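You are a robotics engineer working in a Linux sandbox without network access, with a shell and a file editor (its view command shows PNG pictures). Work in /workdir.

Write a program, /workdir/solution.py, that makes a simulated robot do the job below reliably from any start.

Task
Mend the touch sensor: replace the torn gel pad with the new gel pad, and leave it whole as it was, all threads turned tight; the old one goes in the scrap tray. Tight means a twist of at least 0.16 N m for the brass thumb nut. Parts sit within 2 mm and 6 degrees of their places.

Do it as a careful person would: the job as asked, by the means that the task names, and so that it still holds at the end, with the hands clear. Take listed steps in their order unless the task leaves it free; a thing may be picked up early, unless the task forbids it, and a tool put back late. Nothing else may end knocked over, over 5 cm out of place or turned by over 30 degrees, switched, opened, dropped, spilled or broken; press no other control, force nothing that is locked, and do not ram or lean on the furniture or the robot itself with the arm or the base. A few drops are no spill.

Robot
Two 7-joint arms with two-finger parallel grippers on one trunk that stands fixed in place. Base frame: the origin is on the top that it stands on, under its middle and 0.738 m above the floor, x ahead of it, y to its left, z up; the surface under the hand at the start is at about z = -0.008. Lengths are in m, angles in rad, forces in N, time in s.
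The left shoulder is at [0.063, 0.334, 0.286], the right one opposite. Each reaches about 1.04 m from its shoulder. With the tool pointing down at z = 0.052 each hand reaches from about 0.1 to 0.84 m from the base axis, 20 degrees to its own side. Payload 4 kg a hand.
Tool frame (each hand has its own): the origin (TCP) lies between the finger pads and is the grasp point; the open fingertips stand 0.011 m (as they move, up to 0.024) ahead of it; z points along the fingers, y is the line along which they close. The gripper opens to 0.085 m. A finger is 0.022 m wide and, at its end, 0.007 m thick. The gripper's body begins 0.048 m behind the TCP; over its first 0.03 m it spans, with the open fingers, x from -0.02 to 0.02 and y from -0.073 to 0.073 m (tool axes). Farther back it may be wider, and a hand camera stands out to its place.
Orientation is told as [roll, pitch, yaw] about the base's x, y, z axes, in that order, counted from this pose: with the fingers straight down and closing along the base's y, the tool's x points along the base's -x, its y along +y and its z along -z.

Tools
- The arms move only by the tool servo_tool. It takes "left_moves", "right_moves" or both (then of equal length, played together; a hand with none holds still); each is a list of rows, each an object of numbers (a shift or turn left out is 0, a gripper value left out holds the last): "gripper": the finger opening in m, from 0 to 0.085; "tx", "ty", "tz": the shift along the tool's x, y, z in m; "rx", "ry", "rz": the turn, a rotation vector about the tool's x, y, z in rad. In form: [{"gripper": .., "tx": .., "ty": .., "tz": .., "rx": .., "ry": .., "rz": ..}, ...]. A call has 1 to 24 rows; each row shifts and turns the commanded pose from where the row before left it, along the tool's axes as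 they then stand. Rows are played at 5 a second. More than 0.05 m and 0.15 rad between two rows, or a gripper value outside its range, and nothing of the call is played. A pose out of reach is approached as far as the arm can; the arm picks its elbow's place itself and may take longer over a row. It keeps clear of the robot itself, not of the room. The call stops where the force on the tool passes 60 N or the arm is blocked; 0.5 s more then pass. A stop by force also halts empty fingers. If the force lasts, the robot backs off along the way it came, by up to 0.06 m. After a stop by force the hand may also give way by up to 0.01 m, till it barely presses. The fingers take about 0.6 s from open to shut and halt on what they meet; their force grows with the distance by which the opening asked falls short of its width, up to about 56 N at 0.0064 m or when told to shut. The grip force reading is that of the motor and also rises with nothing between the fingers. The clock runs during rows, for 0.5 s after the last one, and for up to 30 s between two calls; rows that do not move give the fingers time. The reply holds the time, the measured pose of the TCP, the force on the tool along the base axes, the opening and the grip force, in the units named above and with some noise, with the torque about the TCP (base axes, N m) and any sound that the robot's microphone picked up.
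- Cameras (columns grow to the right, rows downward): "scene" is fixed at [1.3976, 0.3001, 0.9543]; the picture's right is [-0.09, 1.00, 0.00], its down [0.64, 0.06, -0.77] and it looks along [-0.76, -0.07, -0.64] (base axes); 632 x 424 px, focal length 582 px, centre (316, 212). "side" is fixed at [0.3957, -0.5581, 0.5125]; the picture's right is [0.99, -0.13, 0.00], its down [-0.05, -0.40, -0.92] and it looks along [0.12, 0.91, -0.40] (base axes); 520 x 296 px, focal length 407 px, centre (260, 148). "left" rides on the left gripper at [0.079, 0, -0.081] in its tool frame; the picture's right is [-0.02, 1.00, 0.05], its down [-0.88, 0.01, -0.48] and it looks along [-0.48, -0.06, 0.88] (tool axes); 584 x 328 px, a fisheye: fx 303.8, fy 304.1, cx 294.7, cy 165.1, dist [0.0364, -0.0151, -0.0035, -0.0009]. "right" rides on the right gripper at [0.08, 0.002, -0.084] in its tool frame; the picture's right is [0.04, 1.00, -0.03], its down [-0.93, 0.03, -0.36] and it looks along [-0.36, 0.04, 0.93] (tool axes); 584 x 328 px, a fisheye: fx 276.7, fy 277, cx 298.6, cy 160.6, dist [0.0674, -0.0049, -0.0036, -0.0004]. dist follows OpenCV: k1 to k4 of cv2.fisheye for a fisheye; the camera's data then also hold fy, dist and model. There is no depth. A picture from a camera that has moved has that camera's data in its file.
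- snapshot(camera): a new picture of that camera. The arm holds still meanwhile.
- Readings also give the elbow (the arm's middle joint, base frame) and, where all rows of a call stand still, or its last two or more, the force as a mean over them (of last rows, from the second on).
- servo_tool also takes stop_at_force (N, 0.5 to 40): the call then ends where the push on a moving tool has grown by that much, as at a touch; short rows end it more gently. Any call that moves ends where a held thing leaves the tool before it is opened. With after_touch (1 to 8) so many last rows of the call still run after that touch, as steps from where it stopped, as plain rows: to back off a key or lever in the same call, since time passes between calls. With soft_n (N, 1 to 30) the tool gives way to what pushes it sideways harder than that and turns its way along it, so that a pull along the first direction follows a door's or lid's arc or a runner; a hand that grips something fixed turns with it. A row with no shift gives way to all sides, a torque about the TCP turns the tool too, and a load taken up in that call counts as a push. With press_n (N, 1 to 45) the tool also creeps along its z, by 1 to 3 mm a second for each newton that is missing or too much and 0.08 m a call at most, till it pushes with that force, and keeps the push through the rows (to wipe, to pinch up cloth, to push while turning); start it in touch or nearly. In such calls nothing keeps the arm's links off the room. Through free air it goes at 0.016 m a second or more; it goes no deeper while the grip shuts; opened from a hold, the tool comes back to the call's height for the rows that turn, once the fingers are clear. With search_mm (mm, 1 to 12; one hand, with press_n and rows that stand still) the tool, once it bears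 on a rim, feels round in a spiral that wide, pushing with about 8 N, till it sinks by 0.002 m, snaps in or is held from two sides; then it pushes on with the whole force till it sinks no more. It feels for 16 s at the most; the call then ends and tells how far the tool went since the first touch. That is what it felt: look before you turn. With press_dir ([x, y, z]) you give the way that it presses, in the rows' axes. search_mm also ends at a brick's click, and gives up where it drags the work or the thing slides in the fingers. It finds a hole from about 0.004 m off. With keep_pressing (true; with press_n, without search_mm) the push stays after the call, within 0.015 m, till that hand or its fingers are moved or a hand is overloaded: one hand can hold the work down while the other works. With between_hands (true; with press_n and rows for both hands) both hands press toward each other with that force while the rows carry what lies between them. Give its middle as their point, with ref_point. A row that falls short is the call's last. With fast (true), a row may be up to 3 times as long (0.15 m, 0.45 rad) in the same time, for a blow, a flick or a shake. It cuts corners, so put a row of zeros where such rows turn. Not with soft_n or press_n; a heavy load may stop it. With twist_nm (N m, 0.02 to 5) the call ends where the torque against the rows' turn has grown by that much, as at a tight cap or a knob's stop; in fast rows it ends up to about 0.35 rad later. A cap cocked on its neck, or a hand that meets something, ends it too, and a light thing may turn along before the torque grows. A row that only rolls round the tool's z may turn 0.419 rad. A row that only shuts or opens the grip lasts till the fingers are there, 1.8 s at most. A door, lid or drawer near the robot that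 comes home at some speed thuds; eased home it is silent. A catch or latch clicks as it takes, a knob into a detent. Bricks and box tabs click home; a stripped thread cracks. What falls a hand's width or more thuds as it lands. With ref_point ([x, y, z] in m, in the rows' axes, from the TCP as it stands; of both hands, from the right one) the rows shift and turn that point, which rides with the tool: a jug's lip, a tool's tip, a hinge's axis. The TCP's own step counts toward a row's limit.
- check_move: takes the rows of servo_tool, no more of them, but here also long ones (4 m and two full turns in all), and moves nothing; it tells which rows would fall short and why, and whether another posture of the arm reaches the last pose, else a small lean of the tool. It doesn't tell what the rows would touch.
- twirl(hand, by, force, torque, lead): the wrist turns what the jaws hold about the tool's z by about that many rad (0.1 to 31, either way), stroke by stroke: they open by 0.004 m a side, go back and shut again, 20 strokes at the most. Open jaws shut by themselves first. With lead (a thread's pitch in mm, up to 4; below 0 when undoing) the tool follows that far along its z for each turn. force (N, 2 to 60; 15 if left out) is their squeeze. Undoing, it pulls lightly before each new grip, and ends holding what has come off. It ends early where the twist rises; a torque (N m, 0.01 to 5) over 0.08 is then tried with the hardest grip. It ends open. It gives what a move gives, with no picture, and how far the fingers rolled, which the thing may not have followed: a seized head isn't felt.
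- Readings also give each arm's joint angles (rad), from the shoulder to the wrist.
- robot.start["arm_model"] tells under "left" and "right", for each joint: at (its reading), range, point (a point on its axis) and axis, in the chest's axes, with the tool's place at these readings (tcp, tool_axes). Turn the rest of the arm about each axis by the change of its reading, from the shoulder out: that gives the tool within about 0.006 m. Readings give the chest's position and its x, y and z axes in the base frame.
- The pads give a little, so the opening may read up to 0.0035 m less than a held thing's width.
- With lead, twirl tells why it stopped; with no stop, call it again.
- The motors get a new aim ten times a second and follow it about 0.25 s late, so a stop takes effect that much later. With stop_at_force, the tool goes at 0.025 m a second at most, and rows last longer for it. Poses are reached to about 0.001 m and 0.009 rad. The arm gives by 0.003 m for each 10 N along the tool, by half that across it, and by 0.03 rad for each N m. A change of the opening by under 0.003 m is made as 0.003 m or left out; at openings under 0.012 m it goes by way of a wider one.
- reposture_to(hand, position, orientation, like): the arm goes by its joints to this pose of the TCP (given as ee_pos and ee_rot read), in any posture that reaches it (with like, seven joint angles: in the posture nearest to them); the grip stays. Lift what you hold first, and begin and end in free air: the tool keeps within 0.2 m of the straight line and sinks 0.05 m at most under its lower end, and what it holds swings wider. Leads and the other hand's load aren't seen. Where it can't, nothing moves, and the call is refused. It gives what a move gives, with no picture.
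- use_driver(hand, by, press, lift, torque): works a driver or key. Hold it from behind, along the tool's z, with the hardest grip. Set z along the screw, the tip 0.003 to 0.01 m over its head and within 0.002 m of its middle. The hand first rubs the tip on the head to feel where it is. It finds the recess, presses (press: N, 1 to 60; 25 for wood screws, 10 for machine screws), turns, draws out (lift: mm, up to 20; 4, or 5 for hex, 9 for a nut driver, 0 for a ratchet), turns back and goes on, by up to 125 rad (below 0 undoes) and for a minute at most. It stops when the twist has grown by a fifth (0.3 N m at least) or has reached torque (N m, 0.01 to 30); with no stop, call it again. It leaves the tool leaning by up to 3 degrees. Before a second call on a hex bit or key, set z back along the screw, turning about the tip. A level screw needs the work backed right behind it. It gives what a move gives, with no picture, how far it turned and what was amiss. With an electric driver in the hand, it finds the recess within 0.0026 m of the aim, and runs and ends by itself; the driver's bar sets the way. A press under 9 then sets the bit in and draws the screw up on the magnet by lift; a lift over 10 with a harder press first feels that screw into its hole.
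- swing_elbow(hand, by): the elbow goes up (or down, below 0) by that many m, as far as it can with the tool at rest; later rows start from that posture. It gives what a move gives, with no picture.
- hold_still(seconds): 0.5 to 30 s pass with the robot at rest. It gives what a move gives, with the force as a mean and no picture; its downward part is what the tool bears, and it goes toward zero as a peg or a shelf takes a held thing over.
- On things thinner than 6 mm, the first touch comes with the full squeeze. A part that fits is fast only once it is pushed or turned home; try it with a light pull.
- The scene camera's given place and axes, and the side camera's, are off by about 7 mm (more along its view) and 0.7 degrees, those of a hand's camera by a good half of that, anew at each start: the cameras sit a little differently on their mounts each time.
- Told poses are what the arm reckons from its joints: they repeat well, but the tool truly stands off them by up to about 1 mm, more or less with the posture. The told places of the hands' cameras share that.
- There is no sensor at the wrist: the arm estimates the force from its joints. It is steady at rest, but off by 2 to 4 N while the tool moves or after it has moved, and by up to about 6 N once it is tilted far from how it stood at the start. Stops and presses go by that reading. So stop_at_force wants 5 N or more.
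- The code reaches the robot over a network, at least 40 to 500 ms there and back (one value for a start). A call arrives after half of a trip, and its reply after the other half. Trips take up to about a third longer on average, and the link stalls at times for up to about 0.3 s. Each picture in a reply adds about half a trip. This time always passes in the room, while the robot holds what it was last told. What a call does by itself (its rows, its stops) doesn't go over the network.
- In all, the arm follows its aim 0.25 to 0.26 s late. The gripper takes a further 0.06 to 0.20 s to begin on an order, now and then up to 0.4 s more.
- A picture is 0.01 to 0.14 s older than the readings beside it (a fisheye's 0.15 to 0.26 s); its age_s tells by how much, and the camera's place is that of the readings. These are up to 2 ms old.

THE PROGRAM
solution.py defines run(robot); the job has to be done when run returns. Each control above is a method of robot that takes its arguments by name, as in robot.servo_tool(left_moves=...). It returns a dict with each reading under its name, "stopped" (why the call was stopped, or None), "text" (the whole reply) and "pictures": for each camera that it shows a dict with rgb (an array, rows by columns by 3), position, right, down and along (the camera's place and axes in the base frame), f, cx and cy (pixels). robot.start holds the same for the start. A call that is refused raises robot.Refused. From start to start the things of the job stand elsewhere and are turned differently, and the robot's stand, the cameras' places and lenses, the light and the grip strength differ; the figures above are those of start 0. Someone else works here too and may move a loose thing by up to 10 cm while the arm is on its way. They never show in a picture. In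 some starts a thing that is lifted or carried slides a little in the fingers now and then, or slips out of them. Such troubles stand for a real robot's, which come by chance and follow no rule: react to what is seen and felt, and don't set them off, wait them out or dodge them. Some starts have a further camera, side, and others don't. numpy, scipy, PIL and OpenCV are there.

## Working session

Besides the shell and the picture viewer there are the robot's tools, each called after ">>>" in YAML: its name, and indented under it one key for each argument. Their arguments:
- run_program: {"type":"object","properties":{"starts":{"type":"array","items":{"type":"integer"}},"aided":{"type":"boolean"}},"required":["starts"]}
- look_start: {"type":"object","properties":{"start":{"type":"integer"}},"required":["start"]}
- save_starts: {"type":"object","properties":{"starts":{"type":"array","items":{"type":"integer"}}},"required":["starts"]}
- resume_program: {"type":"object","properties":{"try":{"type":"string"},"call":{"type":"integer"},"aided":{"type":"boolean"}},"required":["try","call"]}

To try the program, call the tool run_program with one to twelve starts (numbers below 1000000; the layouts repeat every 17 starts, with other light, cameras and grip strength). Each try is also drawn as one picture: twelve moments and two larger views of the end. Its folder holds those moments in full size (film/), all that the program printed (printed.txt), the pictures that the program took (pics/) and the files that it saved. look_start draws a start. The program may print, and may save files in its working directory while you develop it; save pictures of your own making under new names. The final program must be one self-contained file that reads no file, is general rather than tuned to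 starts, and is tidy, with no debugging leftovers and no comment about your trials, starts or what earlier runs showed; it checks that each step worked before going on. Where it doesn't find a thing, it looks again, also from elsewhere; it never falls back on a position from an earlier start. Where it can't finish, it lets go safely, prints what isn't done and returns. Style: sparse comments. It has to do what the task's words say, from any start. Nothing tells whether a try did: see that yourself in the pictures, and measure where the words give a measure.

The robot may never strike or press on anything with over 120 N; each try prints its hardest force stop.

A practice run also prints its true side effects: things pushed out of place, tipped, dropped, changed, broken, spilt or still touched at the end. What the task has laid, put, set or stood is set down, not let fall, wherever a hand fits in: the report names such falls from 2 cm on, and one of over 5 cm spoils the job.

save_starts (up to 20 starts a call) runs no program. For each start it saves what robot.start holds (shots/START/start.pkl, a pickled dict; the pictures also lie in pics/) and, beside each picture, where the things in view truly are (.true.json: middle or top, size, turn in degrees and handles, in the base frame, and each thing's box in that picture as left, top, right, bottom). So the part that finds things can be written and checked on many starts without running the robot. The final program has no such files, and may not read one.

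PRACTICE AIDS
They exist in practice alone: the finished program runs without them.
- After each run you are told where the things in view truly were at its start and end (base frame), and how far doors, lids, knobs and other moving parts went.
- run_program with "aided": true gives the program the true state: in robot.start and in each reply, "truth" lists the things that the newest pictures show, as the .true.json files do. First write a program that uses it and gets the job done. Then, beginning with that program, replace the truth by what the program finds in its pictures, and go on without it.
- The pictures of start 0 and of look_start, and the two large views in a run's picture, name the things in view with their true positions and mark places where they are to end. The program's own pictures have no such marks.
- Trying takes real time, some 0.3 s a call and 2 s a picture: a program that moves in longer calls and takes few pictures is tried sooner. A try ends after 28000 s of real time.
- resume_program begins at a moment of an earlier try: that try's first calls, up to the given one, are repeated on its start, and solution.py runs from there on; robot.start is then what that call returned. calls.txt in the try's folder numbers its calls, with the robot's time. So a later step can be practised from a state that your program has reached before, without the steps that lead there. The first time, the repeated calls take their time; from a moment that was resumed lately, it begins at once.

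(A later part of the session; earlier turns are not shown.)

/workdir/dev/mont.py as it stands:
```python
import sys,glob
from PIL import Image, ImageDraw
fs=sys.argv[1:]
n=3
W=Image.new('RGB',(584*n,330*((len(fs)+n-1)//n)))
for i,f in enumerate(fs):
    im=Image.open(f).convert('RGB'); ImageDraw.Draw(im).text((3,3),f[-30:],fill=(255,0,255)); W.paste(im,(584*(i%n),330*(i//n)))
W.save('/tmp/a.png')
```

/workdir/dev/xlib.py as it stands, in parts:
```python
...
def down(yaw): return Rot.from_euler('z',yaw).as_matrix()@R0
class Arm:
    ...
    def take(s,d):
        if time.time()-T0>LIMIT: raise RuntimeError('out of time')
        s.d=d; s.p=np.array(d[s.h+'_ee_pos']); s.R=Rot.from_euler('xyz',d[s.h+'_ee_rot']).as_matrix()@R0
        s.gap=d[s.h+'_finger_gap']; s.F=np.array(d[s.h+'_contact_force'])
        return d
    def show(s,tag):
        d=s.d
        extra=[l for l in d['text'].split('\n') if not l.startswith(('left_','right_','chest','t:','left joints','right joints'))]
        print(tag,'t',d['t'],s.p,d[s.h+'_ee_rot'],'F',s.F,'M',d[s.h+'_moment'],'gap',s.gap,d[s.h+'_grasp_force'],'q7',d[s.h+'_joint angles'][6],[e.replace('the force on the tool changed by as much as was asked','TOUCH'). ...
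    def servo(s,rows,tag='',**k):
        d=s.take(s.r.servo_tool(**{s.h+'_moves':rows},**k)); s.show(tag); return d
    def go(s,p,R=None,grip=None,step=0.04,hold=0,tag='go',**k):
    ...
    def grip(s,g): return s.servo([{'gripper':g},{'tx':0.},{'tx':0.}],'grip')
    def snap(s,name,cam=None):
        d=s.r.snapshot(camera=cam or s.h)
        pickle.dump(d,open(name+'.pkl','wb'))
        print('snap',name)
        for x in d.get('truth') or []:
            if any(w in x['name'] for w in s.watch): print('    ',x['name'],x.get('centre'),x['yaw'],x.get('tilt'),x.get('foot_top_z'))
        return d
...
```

View /tmp/a.png

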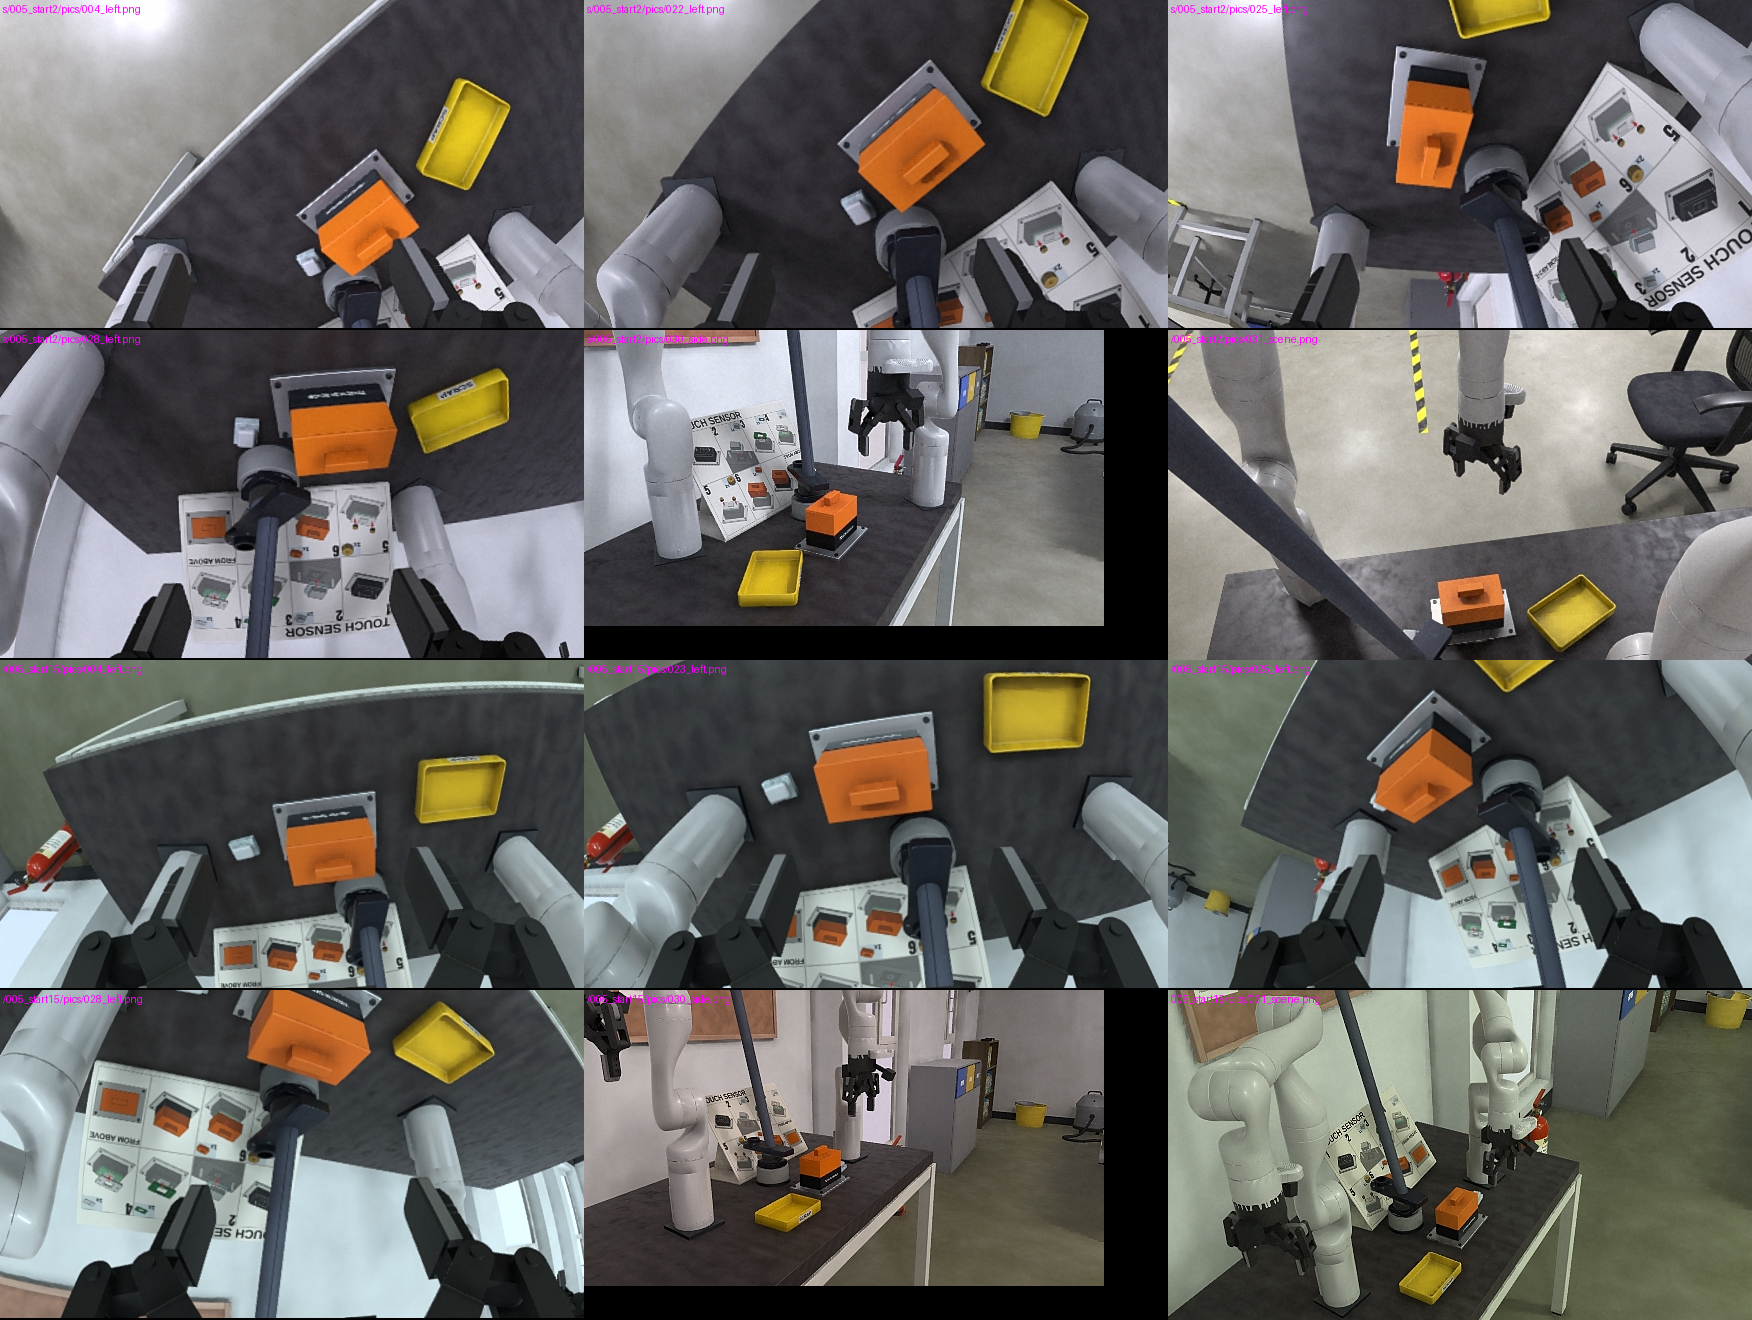

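```bash
cd /workdir; mkdir -p src; cat > src/a_geom.py <<'EOF'
"""Replace the gel pad of the touch sensor."""
import itertools

import cv2
import numpy as np
from scipy import ndimage
from scipy.optimize import minimize
from scipy.spatial.transform import Rotation

MM = 0.001
UP = np.array([0.0, 0.0, 1.0])
FINGERS_DOWN = np.diag([-1.0, 1.0, -1.0, 1.0])


class Trouble(Exception):
    """A step that could not be done."""


# ---------------------------------------------------------------- geometry

def frame(position=(0, 0, 0), turn=(0, 0, 0)):
    T = np.eye(4)
    T[:3, :3] = Rotation.from_rotvec(turn).as_matrix()
    T[:3, 3] = position
    return T


def level(position, yaw=0.0):
    return frame(position, (0, 0, yaw))


def raised(T, dz):
    return frame((0, 0, dz)) @ T


def at_height(T, z):
    return raised(T, z - T[2, 3])


def inv(T):
    return np.linalg.inv(T)


def apply(T, points):
    return np.asarray(points) @ T[:3, :3].T + T[:3, 3]


def turn_of(T):
    return Rotation.from_matrix(T[:3, :3]).as_rotvec()


def yaw_of(T):
    """Heading, read off the y axis so that it holds for a pitched tool too."""
    return np.arctan2(-T[0, 1], T[1, 1])


def tilt_of(T):
    return np.arccos(np.clip(T[2, 2], -1, 1))


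def wrap(angle, period=2 * np.pi):
    return (angle + period / 2) % period - period / 2


def norm(v):
    return np.linalg.norm(v, axis=-1)


def apart(A, B):
    return norm(A[:2, 3] - B[:2, 3])


def box(half_x, half_y, z0, z1, x=0.0, y=0.0):
    return np.array([[x - half_x, y - half_y, z0], [x + half_x, y + half_y, z1]])


def corners(b):
    return np.array(list(itertools.product(*b.T)))


def behind(points, eye, solids):
    """Which points are hidden from the eye by the (pose, box) solids."""
    hidden = np.zeros(points.shape[:-1], bool)
    for T, b in solids:
        back = inv(T)
        e = apply(back, eye)
        d = apply(back, points) - e
        d[np.abs(d) < 1e-9] = 1e-9
        t0, t1 = (b[0] - e) / d, (b[1] - e) / d
        enter = np.maximum(np.minimum(t0, t1).max(-1), 0)
        leave = np.minimum(np.maximum(t0, t1).min(-1), 1)
        hidden |= (leave - enter) * norm(d) > 0.3 * MM
    return hidden


EOF
cat > src/b_view.py <<'EOF'
# ---------------------------------------------------------------- cameras

def tip_reach(gap):
    """How far the fingertips stand ahead of the TCP at this opening."""
    return 0.0112 + 0.05715 * (np.sqrt(1 - (gap / 0.1143 - 0.096) ** 2) - 0.7627)


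def hand_boxes(gap):
    tip, half = tip_reach(gap), gap / 2
    boxes = [box(0.022, 0.066 + gap / 10, -0.08, -0.04)]
    for side in (-1, 1):
        boxes += [box(0.012, 0.005, tip - 0.012, tip, y=side * (half + 0.0045)),
                  box(0.013, 0.009, tip - 0.036, tip - 0.012, y=side * (half + 0.0085)),
                  box(0.02, 0.021, -0.04, tip - 0.036, y=side * (half + 0.019))]
    return boxes


class View:
    """A picture with its camera. A hand camera shares its arm's mount correction."""

    def __init__(self, picture, arm=None):
        self.rgb = np.asarray(picture["rgb"], np.float32)
        self.told = frame(picture["position"])
        axes = np.column_stack([picture[k] for k in ("right", "down", "along")])
        self.told[:3, :3] = Rotation.from_matrix(axes).as_matrix()
        self.focal = np.array([picture["f"], picture.get("fy", picture["f"])])
        self.centre = np.array([picture["cx"], picture["cy"]])
        self.dist = picture["dist"] if picture.get("model") == "fisheye" else None
        self.fix = arm.fix if arm else np.eye(4)
        self.hand = [(arm.pose, b) for b in hand_boxes(arm.gap)] if arm else []
        self.layers = {}

    @property
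    def pose(self):
        return self.told @ self.fix

    @property
    def eye(self):
        return self.pose[:3, 3]

    def bend(self, angle):
        return angle * np.polyval([*self.dist[::-1], 1], angle ** 2)

    def project(self, points):
        p = apply(inv(self.pose), points)
        if self.dist is None:
            gain = 1 / np.maximum(p[..., 2], 1e-3)
        else:
            r = np.hypot(p[..., 0], p[..., 1]) + 1e-12
            gain = self.bend(np.minimum(np.arctan2(r, p[..., 2]), 1.4)) / r
        return p[..., :2] * gain[..., None] * self.focal + self.centre

    def on_plane(self, pixel, z):
        xy = (np.asarray(pixel, float) - self.centre) / self.focal
        if self.dist is not None:
            angles = np.linspace(0, 1.4, 600)
            r = norm(xy)[..., None] + 1e-12
            xy = xy / r * np.tan(np.interp(r, self.bend(angles), angles))
        ray = np.concatenate([xy, np.ones_like(xy[..., :1])], -1) @ self.pose[:3, :3].T
        return self.eye + ray * (z - self.eye[2]) / np.minimum(ray[..., 2:], -1e-3)

    def covers(self, pixels, margin=2):
        size = np.array(self.rgb.shape[1::-1])
        return ((pixels >= margin) & (pixels <= size - 1 - margin)).all(-1)

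    def sees(self, points, solids=()):
        return self.covers(self.project(points)) & ~behind(points, self.eye, [*solids, *self.hand])


def sample(image, pixels):
    return ndimage.map_coordinates(image, [pixels[..., 1], pixels[..., 0]], order=1, mode="nearest")


EOF
cat > dev/util.py <<'EOF'
import json,glob,sys,os,pickle,time
import numpy as np
from PIL import Image
np.set_printoptions(precision=4,suppress=True,linewidth=200)
for f in sorted(glob.glob('/workdir/src/*.py')): exec(compile(open(f).read(),f,'exec'))
def loadpic(f):
    p=json.load(open(f[:-4]+'.json')); p['rgb']=np.array(Image.open(f).convert('RGB')); return p
def tile(ims,n,out='/tmp/a.png'):
    h=max(i.shape[0] for i in ims); w=max(i.shape[1] for i in ims)
    W=np.zeros((h*((len(ims)+n-1)//n),w*n,3),np.uint8)
    for k,i in enumerate(ims):
        if i.ndim==2: i=np.dstack([i]*3)
        W[h*(k//n):h*(k//n)+i.shape[0],w*(k%n):w*(k%n)+i.shape[1]]=np.clip(i,0,255)
    Image.fromarray(W).save(out)
EOF
cat > dev/m1.py <<'EOF'
from util import *
from scipy.optimize import least_squares
D='/workdir/runs/004_start1/pics/'
S=level((0.5543,0.3003,-0.006),np.radians(48))
V={n:View(loadpic(f'{D}{n:03d}_left.png')) for n in (4,7,10,25,29,34,38,40,70,72,86,89,93,80,108,113,125,146,137)}
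print(apply(inv(S),V[25].on_plane([[1363-1168,378-330],[1476-1168,377-330]],-0.001)))
obs=[]
for n,v in V.items():
    g=cv2.GaussianBlur(v.rgb.mean(2),(0,0),0.8)
    for sx in (-1,1):
        for sy in (-1,1):
            P=apply(S,[sx*0.0705,sy*0.0455,0.006])
            if not v.sees(P[None],[(S,box(0.068,0.044,0,0.105 if n<20 else 0.07))])[0]: continue
            G=np.stack(np.meshgrid(np.arange(-40,41),np.arange(-40,41),[0]),-1)[:,:,0]*0.00035
            im=sample(g,v.project(P+G)).astype(np.float32)
            r=norm(G[24:57,24:57]); t=(r>0.0042).astype(np.float32)+0.3*(r>0.002)
            m=cv2.matchTemplate(im,cv2.GaussianBlur(t.astype(np.float32),(0,0),1.5),cv2.TM_CCOEFF_NORMED); i,j=np.unravel_index(m.argmax(),m.shape)
            if m.max()>0.85: obs.append((n,sx,sy,v.project(P+G[i+16,j+16])))
print(len(obs))
def res(x):
    F=frame(x[:3],x[3:6]); T=S@level((x[6],x[7],0),x[8]); r=[]
    for n,sx,sy,px in obs:
        V[n].fix=F; r+=list(V[n].project(apply(T,[sx*x[9],sy*x[10],x[11]]))-px)
    return r
o=least_squares(res,[0]*9+[0.07,0.045,0.005],loss='soft_l1',f_scale=0.5,x_scale=0.001)
print(o.x, np.median(np.abs(o.fun)), np.abs(o.fun).max())
F=frame(o.x[:3],o.x[3:6]); S=S@level((o.x[6],o.x[7],0),o.x[8])
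pickle.dump((F,S),open('/tmp/cal1.pkl','wb'))
ims=[]
for n,z in ((25,0.004),(7,0.1025),(7,0.119),(146,0.058),(129,0.0965),(125,0.067),(103,0.075),(29,0.091)):
    v=View(loadpic(f'{D}{n:03d}_left.png')); v.fix=F
    G=np.stack(np.meshgrid(np.arange(-425,426),np.arange(-140*2,140*2+1),[z/0.0002]),-1)[:,:,0]*0.0002
    px=v.project(apply(S,G)); im=np.dstack([sample(v.rgb[...,c],px) for c in range(3)])
    if n==146: im=im*3
    im=np.clip(im,0,255).astype(np.uint8).copy()
    for x in range(-80,81,10):
        for y in range(-50,51,10): cv2.circle(im,(425+x*5,280+y*5),2 if x*y==0 else 1,(255,0,255),-1)
    ims.append(im)
tile(ims,2)
EOF
cd dev; python m1.py
```

```text
Traceback (most recent call last):
  File "/workdir/dev/m1.py", line 5, in <module>
    V={n:View(loadpic(f'{D}{n:03d}_left.png')) for n in (4,7,10,25,29,34,38,40,70,72,86,89,93,80,108,113,125,146,137)}
              ~~~~~~~^^^^^^^^^^^^^^^^^^^^^^^^
  File "/workdir/dev/util.py", line 7, in loadpic
    p=json.load(open(f[:-4]+'.json')); p['rgb']=np.array(Image.open(f).convert('RGB')); return p
                ~~~~^^^^^^^^^^^^^^^^
FileNotFoundError: [Errno 2] No such file or directory: '/workdir/runs/004_start1/pics/004_left.json'
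```

View /tmp/a.png

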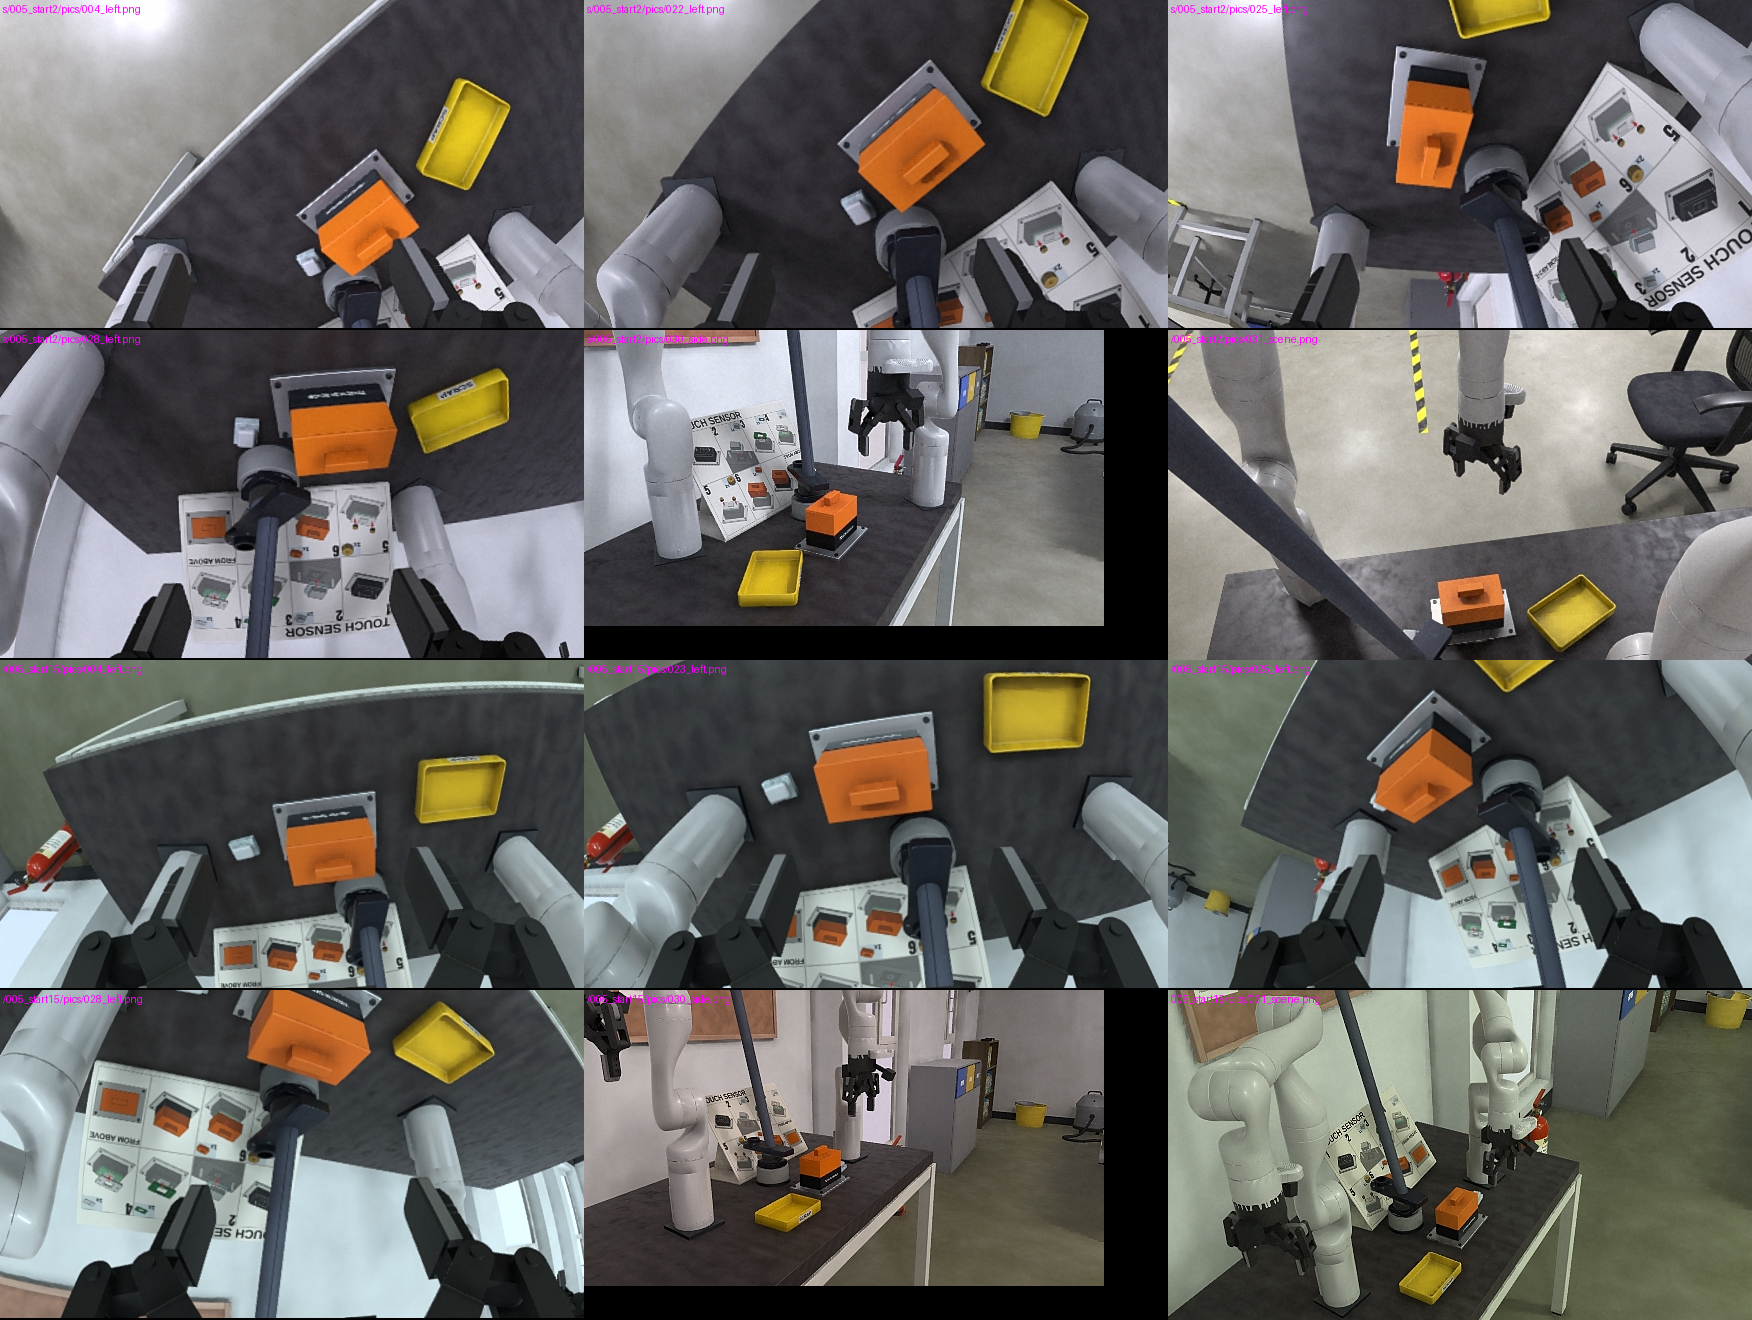

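```bash
cd /workdir; mkdir -p dev/s1; cp runs/00[234]_start1/pics/*_left.* dev/s1/ 2>/dev/null; sed -i "s#/workdir/runs/004_start1/pics/#/workdir/dev/s1/#" dev/m1.py; cd dev; python m1.py
```

```text
[[ 0.0733  0.0562  0.005 ]
 [ 0.0725 -0.0412  0.005 ]]
27
[ 0.0047  0.0029 -0.0044  0.0013  0.008   0.0002 -0.0003  0.0003  0.0055  0.0726  0.047   0.02  ] 0.1399464602308882 0.5257902318812739
```

```bash
cd /workdir/dev; sed -i 's/    return r$/    return r+[(x[11]-0.008)*1e4]/; s/sx\*0.0705,sy\*0.0455/sx*0.0726,sy*0.047/; s/^obs=\[\]/obs=[]\nfor v in V.values(): v.fix=frame((0.0047,-0.0026,0.0074),(0.0013,0.008,0))/' m1.py; python m1.py
```

```text
[[ 0.0733  0.0562  0.005 ]
 [ 0.0725 -0.0412  0.005 ]]
30
[ 0.0042 -0.0024  0.0067  0.0006  0.008  -0.0002 -0.0002  0.0003  0.0039  0.0726  0.0471  0.008 ] 0.13622895266735213 0.6961953121511897
```

View /tmp/a.png

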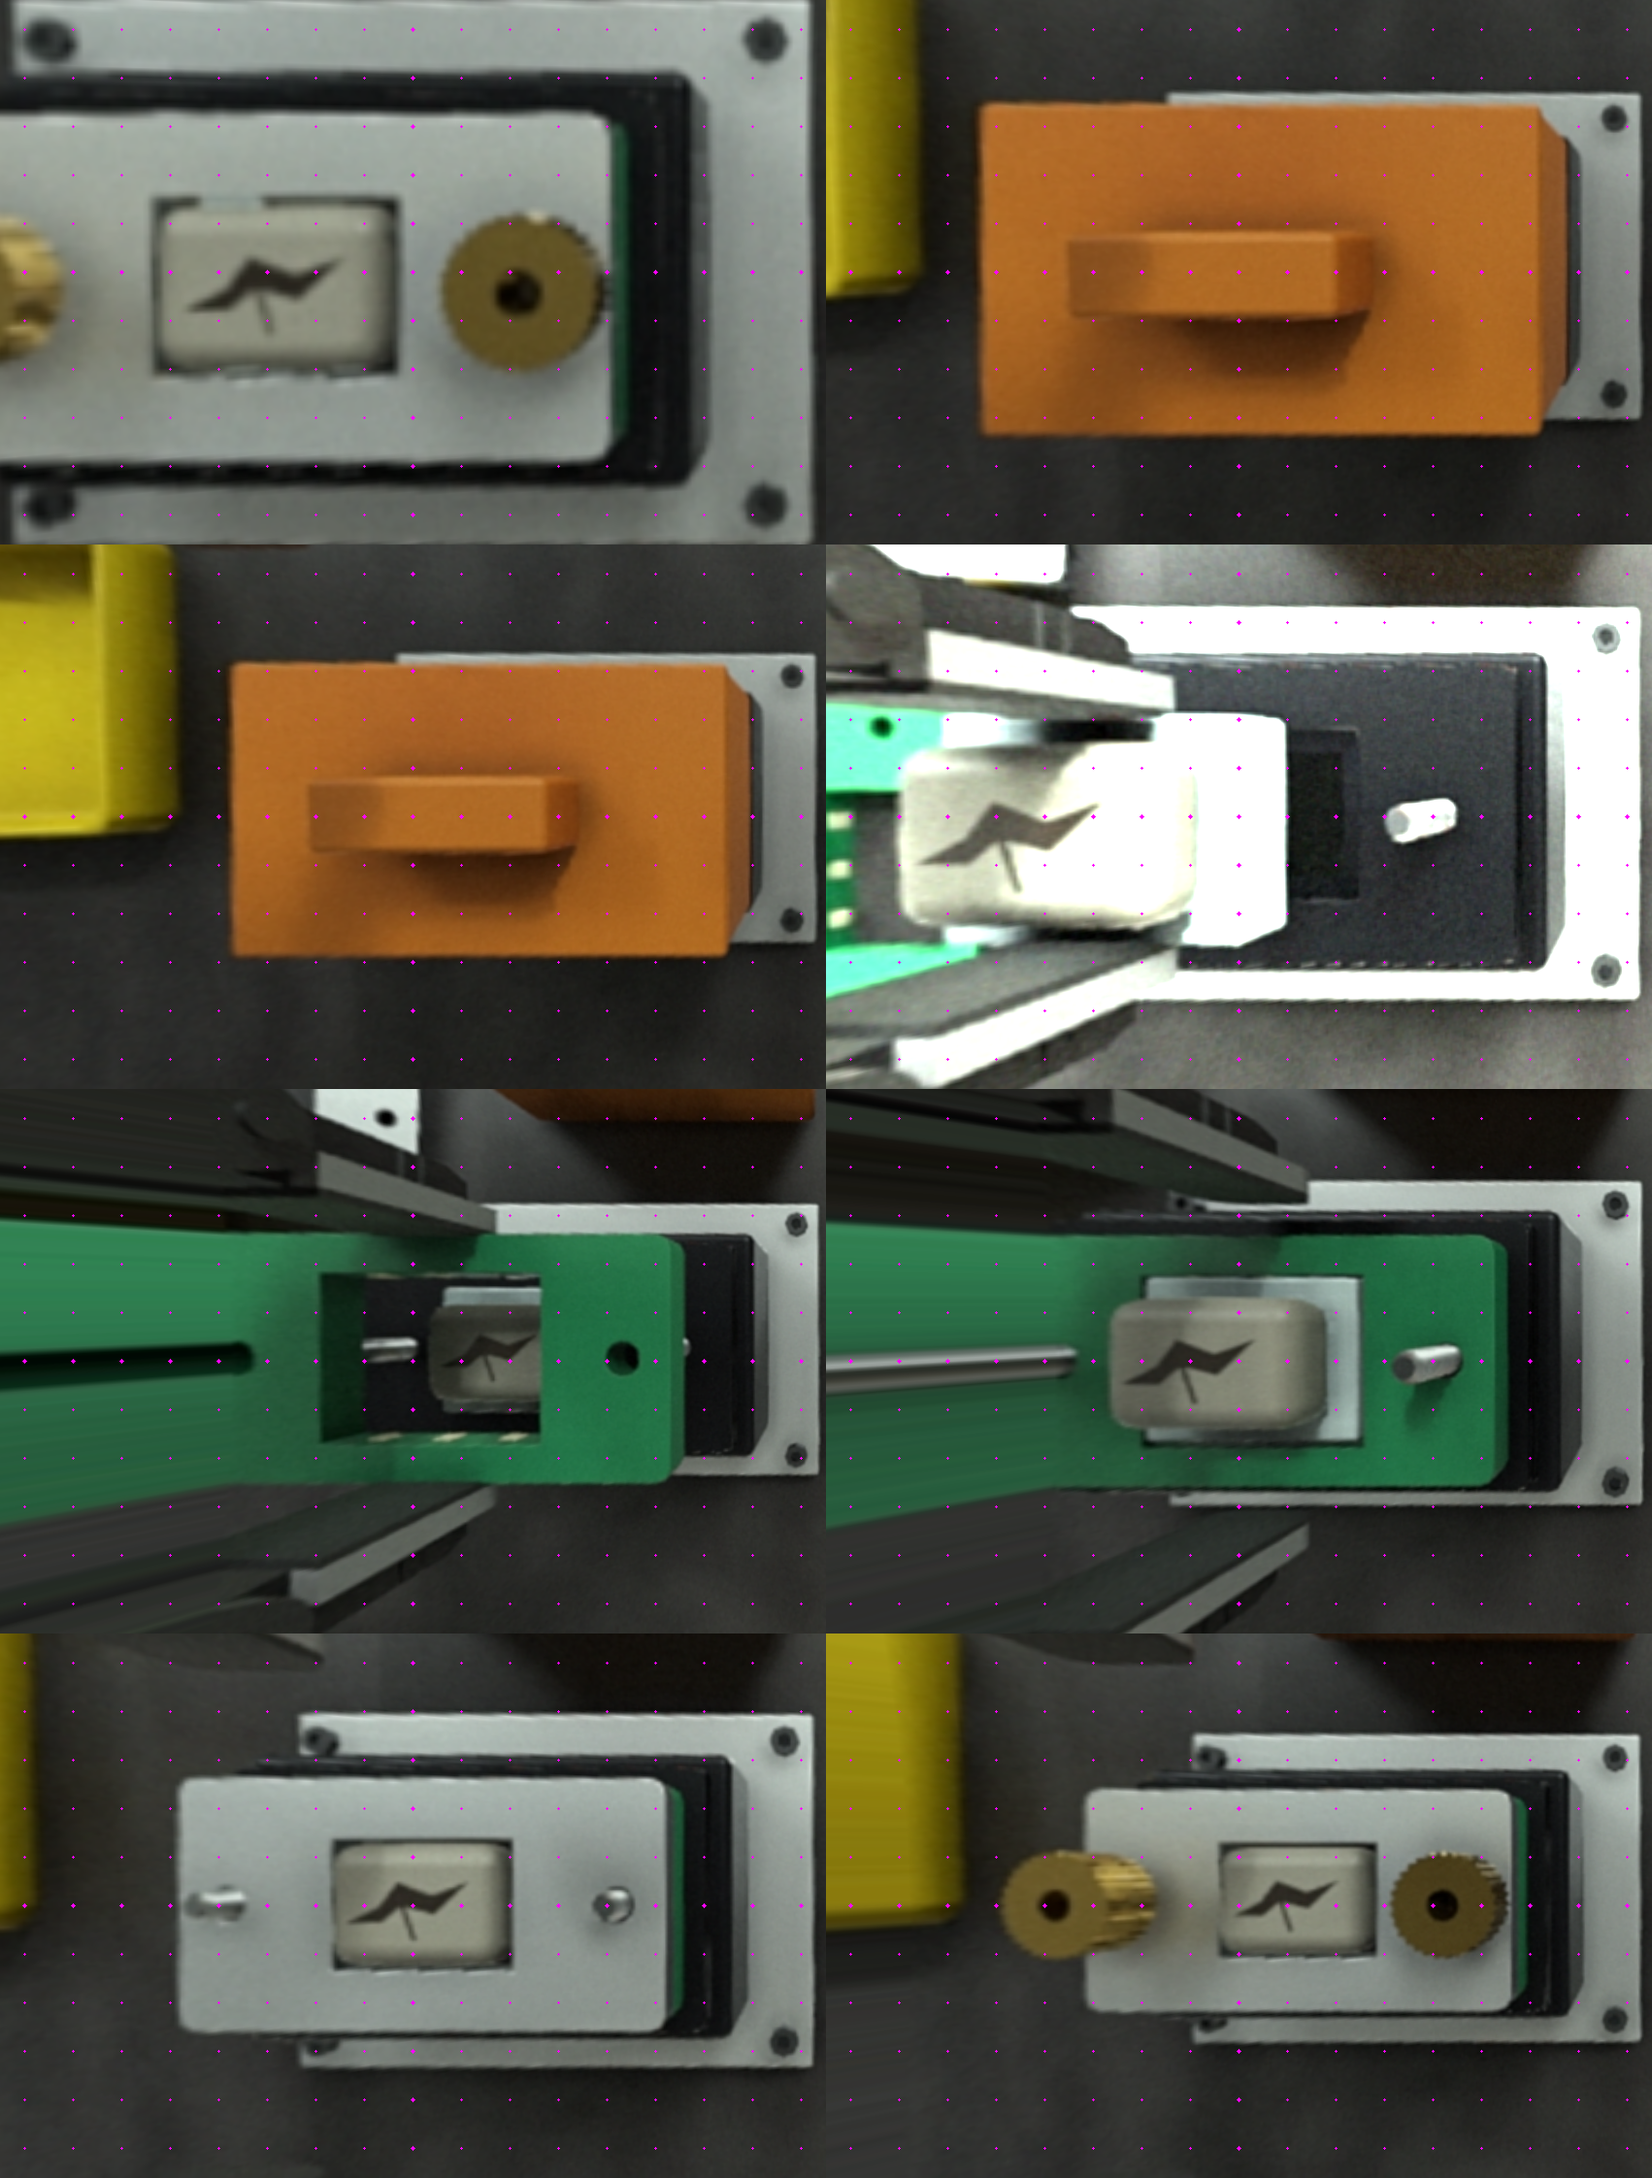

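```bash
cd /workdir; cat > dev/x5.py <<'EOF'
LIMIT=1200
def run(robot):
    a=Arm(robot,'left'); a.watch=['nut']
    c=np.array([0.5543,0.3003,0]); yaw=np.radians(48.2)-np.pi; z0=-0.006
    u=np.array([np.cos(yaw),np.sin(yaw),0]); v=np.array([-u[1],u[0],0]); Z=np.array([0,0,1.])
    R=down(yaw)
    for i,(sg,q) in enumerate(((-1,[0.6632,0.3768,0]),(1,[0.708,0.3353,0]))):
        n=c+sg*0.041*u+i*0.0008*v; q=np.array(q)
        a.go(q+0.14*Z,R,grip=0.036)
        a.go(q+(z0+0.0055+0.0243)*Z,R,step=0.02,hold=1)
        a.grip(0.0)
        a.go(q+0.125*Z,R)
        a.go(n+0.125*Z,R,hold=1)
        a.go(n+0.113*Z,R,step=0.003,hold=1); a.snap('h')
        a.go(n+0.098*Z,R,step=0.001,stop_at_force=6,tag='ON'); a.snap('on')
        for k in range(5):
            d=a.take(robot.twirl(hand='left',by=3.0 if k==0 else 31,lead=1.0,torque=0.25)); a.show('TW')
            a.snap(f'tw')
            if d['stopped']: break
        a.go(a.p,R)
        a.grip(0.0)
        for tq in ((0.15,0.25) if i==0 else (0.2,0.3,0.4,0.5,0.7)):
            a.servo([{'rz':0.02}]*20,twist_nm=tq,tag=f'TWIST{tq}')
            a.servo([{'tx':0.}]*2,tag='TWISTrest'); a.snap('t')
            a.grip(0.032); a.grip(0.0)
        a.grip(0.036)
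        a.go(n+0.14*Z,R)
    a.watch=['hood']
    q=np.array([0.6642,0.2274,0])
    a.go(q+0.14*Z,R,grip=0.04); a.go(q+0.073*Z,R,step=0.02,hold=1); a.grip(0.0)
    a.go(q+0.18*Z,R); a.go(c+0.18*Z,R,hold=1); a.go(c+0.14*Z,R,step=0.004,hold=1,stop_at_force=6,tag='ON'); a.snap('h')
    a.go(c+0.117*Z,R,step=0.001,stop_at_force=6,tag='ON'); a.snap('h')
    for f in (15,30,45):
        a.servo([{'tx':0.}]*6,press_n=f,tag=f'PRESS{f}'); a.snap('h')
    a.grip(0.04); a.go(c+0.2*Z,R); a.snap('h')
    print(' '*3000)
EOF
cat dev/xlib.py dev/x5.py > solution.py
```

```text
(no output)
```

>>> resume_program:
  try: "runs/003_start1"
  call: 83
  aided: true

```text
start 1: the program ran to its end; ended at 711 s after 87 calls; force stops 0; side effects: none; picture: runs/007_start1/film.png
truly, at the start (base frame, m): new gel pad middle [0.652, 0.484, 0.007], turned 101.0 degrees; dust hood middle [0.554, 0.3, 0.078], turned 48.0 degrees; scrap tray top [0.421, 0.086, -0.002], turned 47.0 degrees; leaflet middle [0.385, 0.497, 0.132], turned 57.0 degrees; scrap tray middle [0.421, 0.086, 0.008], turned 47.0 degrees
truly, at the end (base frame, m):
```

```bash
cd /workdir/runs/006_start1; grep -E "^(ON|TW|PRESS|grip|     [bd])|heard" printed.txt | grep -v "0.708, 0.335" | uniq | cut -c1-330; grep -o "}, [0-9.]*)$" ../005_start2/printed.txt | tr '\n' ' '
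```

```text
bash: cd: /workdir/runs/006_start1: No such file or directory
grep: printed.txt: No such file or directory
grep: ../005_start2/printed.txt: No such file or directory
```

```bash
cd /workdir/runs/007_start1; grep -E "^(ON|TW|PRESS|     [bd])|heard" printed.txt | grep -v "0.708, 0.335" | uniq | sed 's/brass thumb//' | cut -c1-300; grep -o "}, [0-9.]*)$" ../005_start2/printed.txt | cut -c4-7| tr '\n' ' '
```

```text
ON [0.5816 0.3309 0.098 ] t 439.8 [0.5815 0.3302 0.1004] [0.0, -0.002, -2.299] F [-0.9 -1.3  5.8] M [0.22, 0.03, 0.05] gap 0.0 34.2 q7 -0.667 []
TW t 442.3 [0.5815 0.3302 0.1004] [0.0, -0.002, -2.299] F [-0.3 -1.3  3.5] M [0.21, 0.03, 0.04] gap 0.0 35.0 q7 -0.667 ['fingers rolled: 0.0', 'strokes: 0', 'stopped: the jaws are shut, and hold nothing']
TWIST0.15 t 449.4 [0.5816 0.3305 0.1005] [-0.002, 0.005, -2.705] F [-1.1 -0.8  1.2] M [0.05, 0.03, -0.03] gap 0.0 35.4 q7 -0.337 []
TWISTrest t 450.5 [0.5816 0.3303 0.1004] [-0.002, 0.005, -2.705] F [-1.  -0.7  1.2] M [0.04, 0.03, -0.02] gap 0.0 34.6 q7 -0.337 []
TWIST0.25 t 458.9 [0.5814 0.3299 0.1004] [-0.005, 0.005, -3.105] F [-0.6  0.7  1.3] M [-0.18, 0.05, -0.04] gap 0.0 38.3 q7 -0.012 []
TWISTrest t 459.9 [0.5814 0.3298 0.1004] [-0.005, 0.005, -3.105] F [-0.7  0.7  1.3] M [-0.19, 0.05, -0.03] gap 0.0 37.0 q7 -0.012 []
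ON [0.5276 0.2692 0.098 ] t 481.3 [0.527  0.2694 0.1042] [-0.005, -0.001, -2.304] F [-1.2  1.1  1.2] M [-0.19, -0.01, 0.05] gap 0.022 46.5 q7 -0.799 ['stopped in row 12 (left hand): TOUCH']
TW t 490.5 [0.527  0.2697 0.1039] [0.003, 0.0, 0.983] F [-0.5 -0.2  2.4] M [0.17, -0.01, 0.11] gap 0.034 0.0 q7 1.627 ['fingers rolled: 3.002', 'strokes: 2']
      nut [0.527, 0.27, 0.082] -112.0 0 [0.074, 0.089]
TW t 550.4 [0.5269 0.2694 0.1015] [0.012, 0.002, -0.592] F [-1.9 -0.2  0.9] M [0.09, -0.21, -0.07] gap 0.0328 0.0 q7 2.92 ['fingers rolled: 14.137', 'strokes: 6']
TW t 626.9 [0.5269 0.2694 0.0993] [-0.005, -0.014, 1.639] F [-2.  -0.6  0.5] M [0.07, -0.2, -0.04] gap 0.0328 0.1 q7 1.07 ['fingers rolled: 14.137', 'strokes: 7', 'stopped: the twist at the wrist rose to the torque asked for']
      nut [0.527, 0.27, 0.077] 48.0 0 [0.069, 0.085]
TWIST0.2 t 637.0 [0.5271 0.2696 0.0995] [-0.002, 0.0, -2.587] F [-0.7 -0.1  2.5] M [0.12, 0.11, -0.09] gap 0.022 46.4 q7 -0.569 ['stopped in row 16 (left hand): the torque grew by the amount asked']
TWISTrest t 638.1 [0.5271 0.2696 0.0995] [0.0, 0.0, -2.581] F [-0.1 -0.6  2.1] M [0.26, 0.18, -0.08] gap 0.022 46.7 q7 -0.572 []
TWIST0.3 t 642.5 [0.5271 0.2696 0.0994] [0.0, 0.0, -2.595] F [-1.4 -0.5  1.9] M [0.03, -0.13, 0.05] gap 0.022 47.2 q7 -0.56 ['stopped in row 3 (left hand): the torque grew by the amount asked']
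TWISTrest t 643.6 [0.5271 0.2696 0.0994] [0.0, 0.0, -2.592] F [-1.4 -0.4  2.4] M [0.01, -0.02, 0.18] gap 0.022 46.9 q7 -0.562 []
TWIST0.4 t 654.7 [0.5273 0.2696 0.0993] [-0.002, 0.0, -2.983] F [-1.5 -1.2  1.6] M [0.22, -0.19, 0.0] gap 0.0224 47.0 q7 -0.25 []
TWISTrest t 655.8 [0.5273 0.2695 0.0993] [-0.002, 0.0, -2.988] F [-1.4 -1.2  1.7] M [0.32, -0.11, -0.19] gap 0.0224 46.8 q7 -0.246 []
TWIST0.5 t 665.3 [0.5272 0.2694 0.0992] [-0.002, 0.002, 2.902] F [-1.2 -1.5  0.6] M [0.21, -0.22, 0.17] gap 0.0224 46.9 q7 0.07 []
TWISTrest t 666.4 [0.5272 0.2694 0.0992] [-0.002, 0.002, 2.897] F [-1.3 -0.8  0.8] M [-0.18, -0.17, 0.02] gap 0.0224 46.6 q7 0.073 []
TWIST0.7 t 675.8 [0.5269 0.2696 0.0991] [-0.002, 0.002, 2.497] F [-2.3 -0.7  0.9] M [0.08, -0.22, 0.26] gap 0.022 47.0 q7 0.394 []
TWISTrest t 676.9 [0.5269 0.2696 0.0991] [-0.004, 0.002, 2.492] F [-2.3 -0.7  0.2] M [0.23, -0.46, 0.03] gap 0.022 46.9 q7 0.398 []
ON [0.5543 0.3003 0.14  ] t 696.5 [0.5542 0.2992 0.1401] [-0.004, -0.002, -2.301] F [-1.2 -1.7  0.7] M [0.14, -0.1, 0.08] gap 0.0164 46.7 q7 -0.766 []
ON [0.5543 0.3003 0.117 ] t 700.2 [0.5542 0.2992 0.1303] [0.002, 0.004, -2.3] F [-1.2 -0.8  2.3] M [0.08, -0.17, 0.11] gap 0.0164 46.3 q7 -0.764 ['stopped in row 14 (left hand): TOUCH']
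PRESS15 t 702.4 [0.555 0.301 0.121] [0.003, -0.002, -2.302] F [-3.2  3.2 11.3] M [-0.03, 0.21, 0.05] gap 0.0164 46.6 q7 -0.75 ['heard: snap']
PRESS30 t 704.5 [0.555 0.301 0.121] [0.003, -0.002, -2.302] F [-8.6  3.4 27.7] M [0.06, 0.39, 0.03] gap 0.0164 46.8 q7 -0.75 []
PRESS45 t 706.7 [0.555  0.3009 0.121 ] [0.003, 0.0, -2.302] F [-13.5   3.6  42.2] M [0.02, 0.52, 0.03] gap 0.0164 46.6 q7 -0.75 []
0.30 0.20 0.25 0.24 0.21 0.73 0.25 0.34 0.28 0.19 0.49 0.89 0.77 0.63 0.52 0.46 
```

```bash
cd /workdir/runs/007_start1; head -12 printed.txt | cut -c1-330; grep "nut" printed.txt | sed 's/brass thumb//' | tr -s ' ' | tail -14; python ../../dev/mont.py $(ls pics/*left.png | sed -n '1p;2p;7p') film/04* film/05* film/06*; ls film
```

```text
go [0.6632 0.3768 0.14  ] t 427.4 [0.6631 0.3767 0.141 ] [0.0, -0.002, -2.3] F [-0.7 -0.2 -0.6] M [-0.14, -0.01, -0.02] gap 0.0364 0.0 q7 -0.627 []
go [0.6632 0.3768 0.0238] t 429.5 [0.6633 0.3766 0.0232] [0.0, -0.004, -2.3] F [-2.5 -1.6  2.7] M [0.19, -0.33, 0.05] gap 0.0364 0.0 q7 -0.6 []
grip t 431.2 [0.6635 0.3766 0.0244] [0.0, -0.004, -2.3] F [-2.3 -1.1  2.3] M [0.15, -0.29, 0.02] gap 0.0224 46.8 q7 -0.6 []
go [0.6632 0.3768 0.125 ] t 432.4 [0.6627 0.3767 0.1245] [0.005, 0.003, -2.301] F [-1.4 -1.2  0.5] M [0.16, -0.15, -0.06] gap 0.0 34.5 q7 -0.623 ['stopped in row 3 (left hand): the held thing left the tool']
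go [0.5816 0.3309 0.125 ] t 433.9 [0.5813 0.3309 0.1254] [0.0, 0.0, -2.299] F [-1.1 -0.3  1.2] M [0.13, 0.01, -0.07] gap 0.0 34.7 q7 -0.675 []
go [0.5816 0.3309 0.113 ] t 435.9 [0.5818 0.33   0.112 ] [0.0, -0.002, -2.299] F [-0.6 -1.2  2.9] M [0.22, 0.01, -0.05] gap 0.0 35.5 q7 -0.672 []
snap h
ON [0.5816 0.3309 0.098 ] t 439.8 [0.5815 0.3302 0.1004] [0.0, -0.002, -2.299] F [-0.9 -1.3  5.8] M [0.22, 0.03, 0.05] gap 0.0 34.2 q7 -0.667 []
snap on
TW t 442.3 [0.5815 0.3302 0.1004] [0.0, -0.002, -2.299] F [-0.3 -1.3  3.5] M [0.21, 0.03, 0.04] gap 0.0 35.0 q7 -0.667 ['fingers rolled: 0.0', 'strokes: 0', 'stopped: the jaws are shut, and hold nothing']
snap tw
go [0.5815 0.3302 0.1004] t 443.4 [0.5815 0.3302 0.1004] [0.0, -0.002, -2.299] F [-0.2 -1.3  3.4] M [0.22, 0.03, 0.04] gap 0.0 34.8 q7 -0.667 []
 nut [0.527, 0.27, 0.082] -112.0 0 [0.074, 0.089]
 nut [0.527, 0.27, 0.077] 48.0 0 [0.069, 0.085]
00_0s.png
01_11s.png
02_31s.png
03_46s.png
04_63s.png
05_75s.png
06_229s.png
07_321s.png
08_432s.png
09_491s.png
10_665s.png
11_711s.png
```

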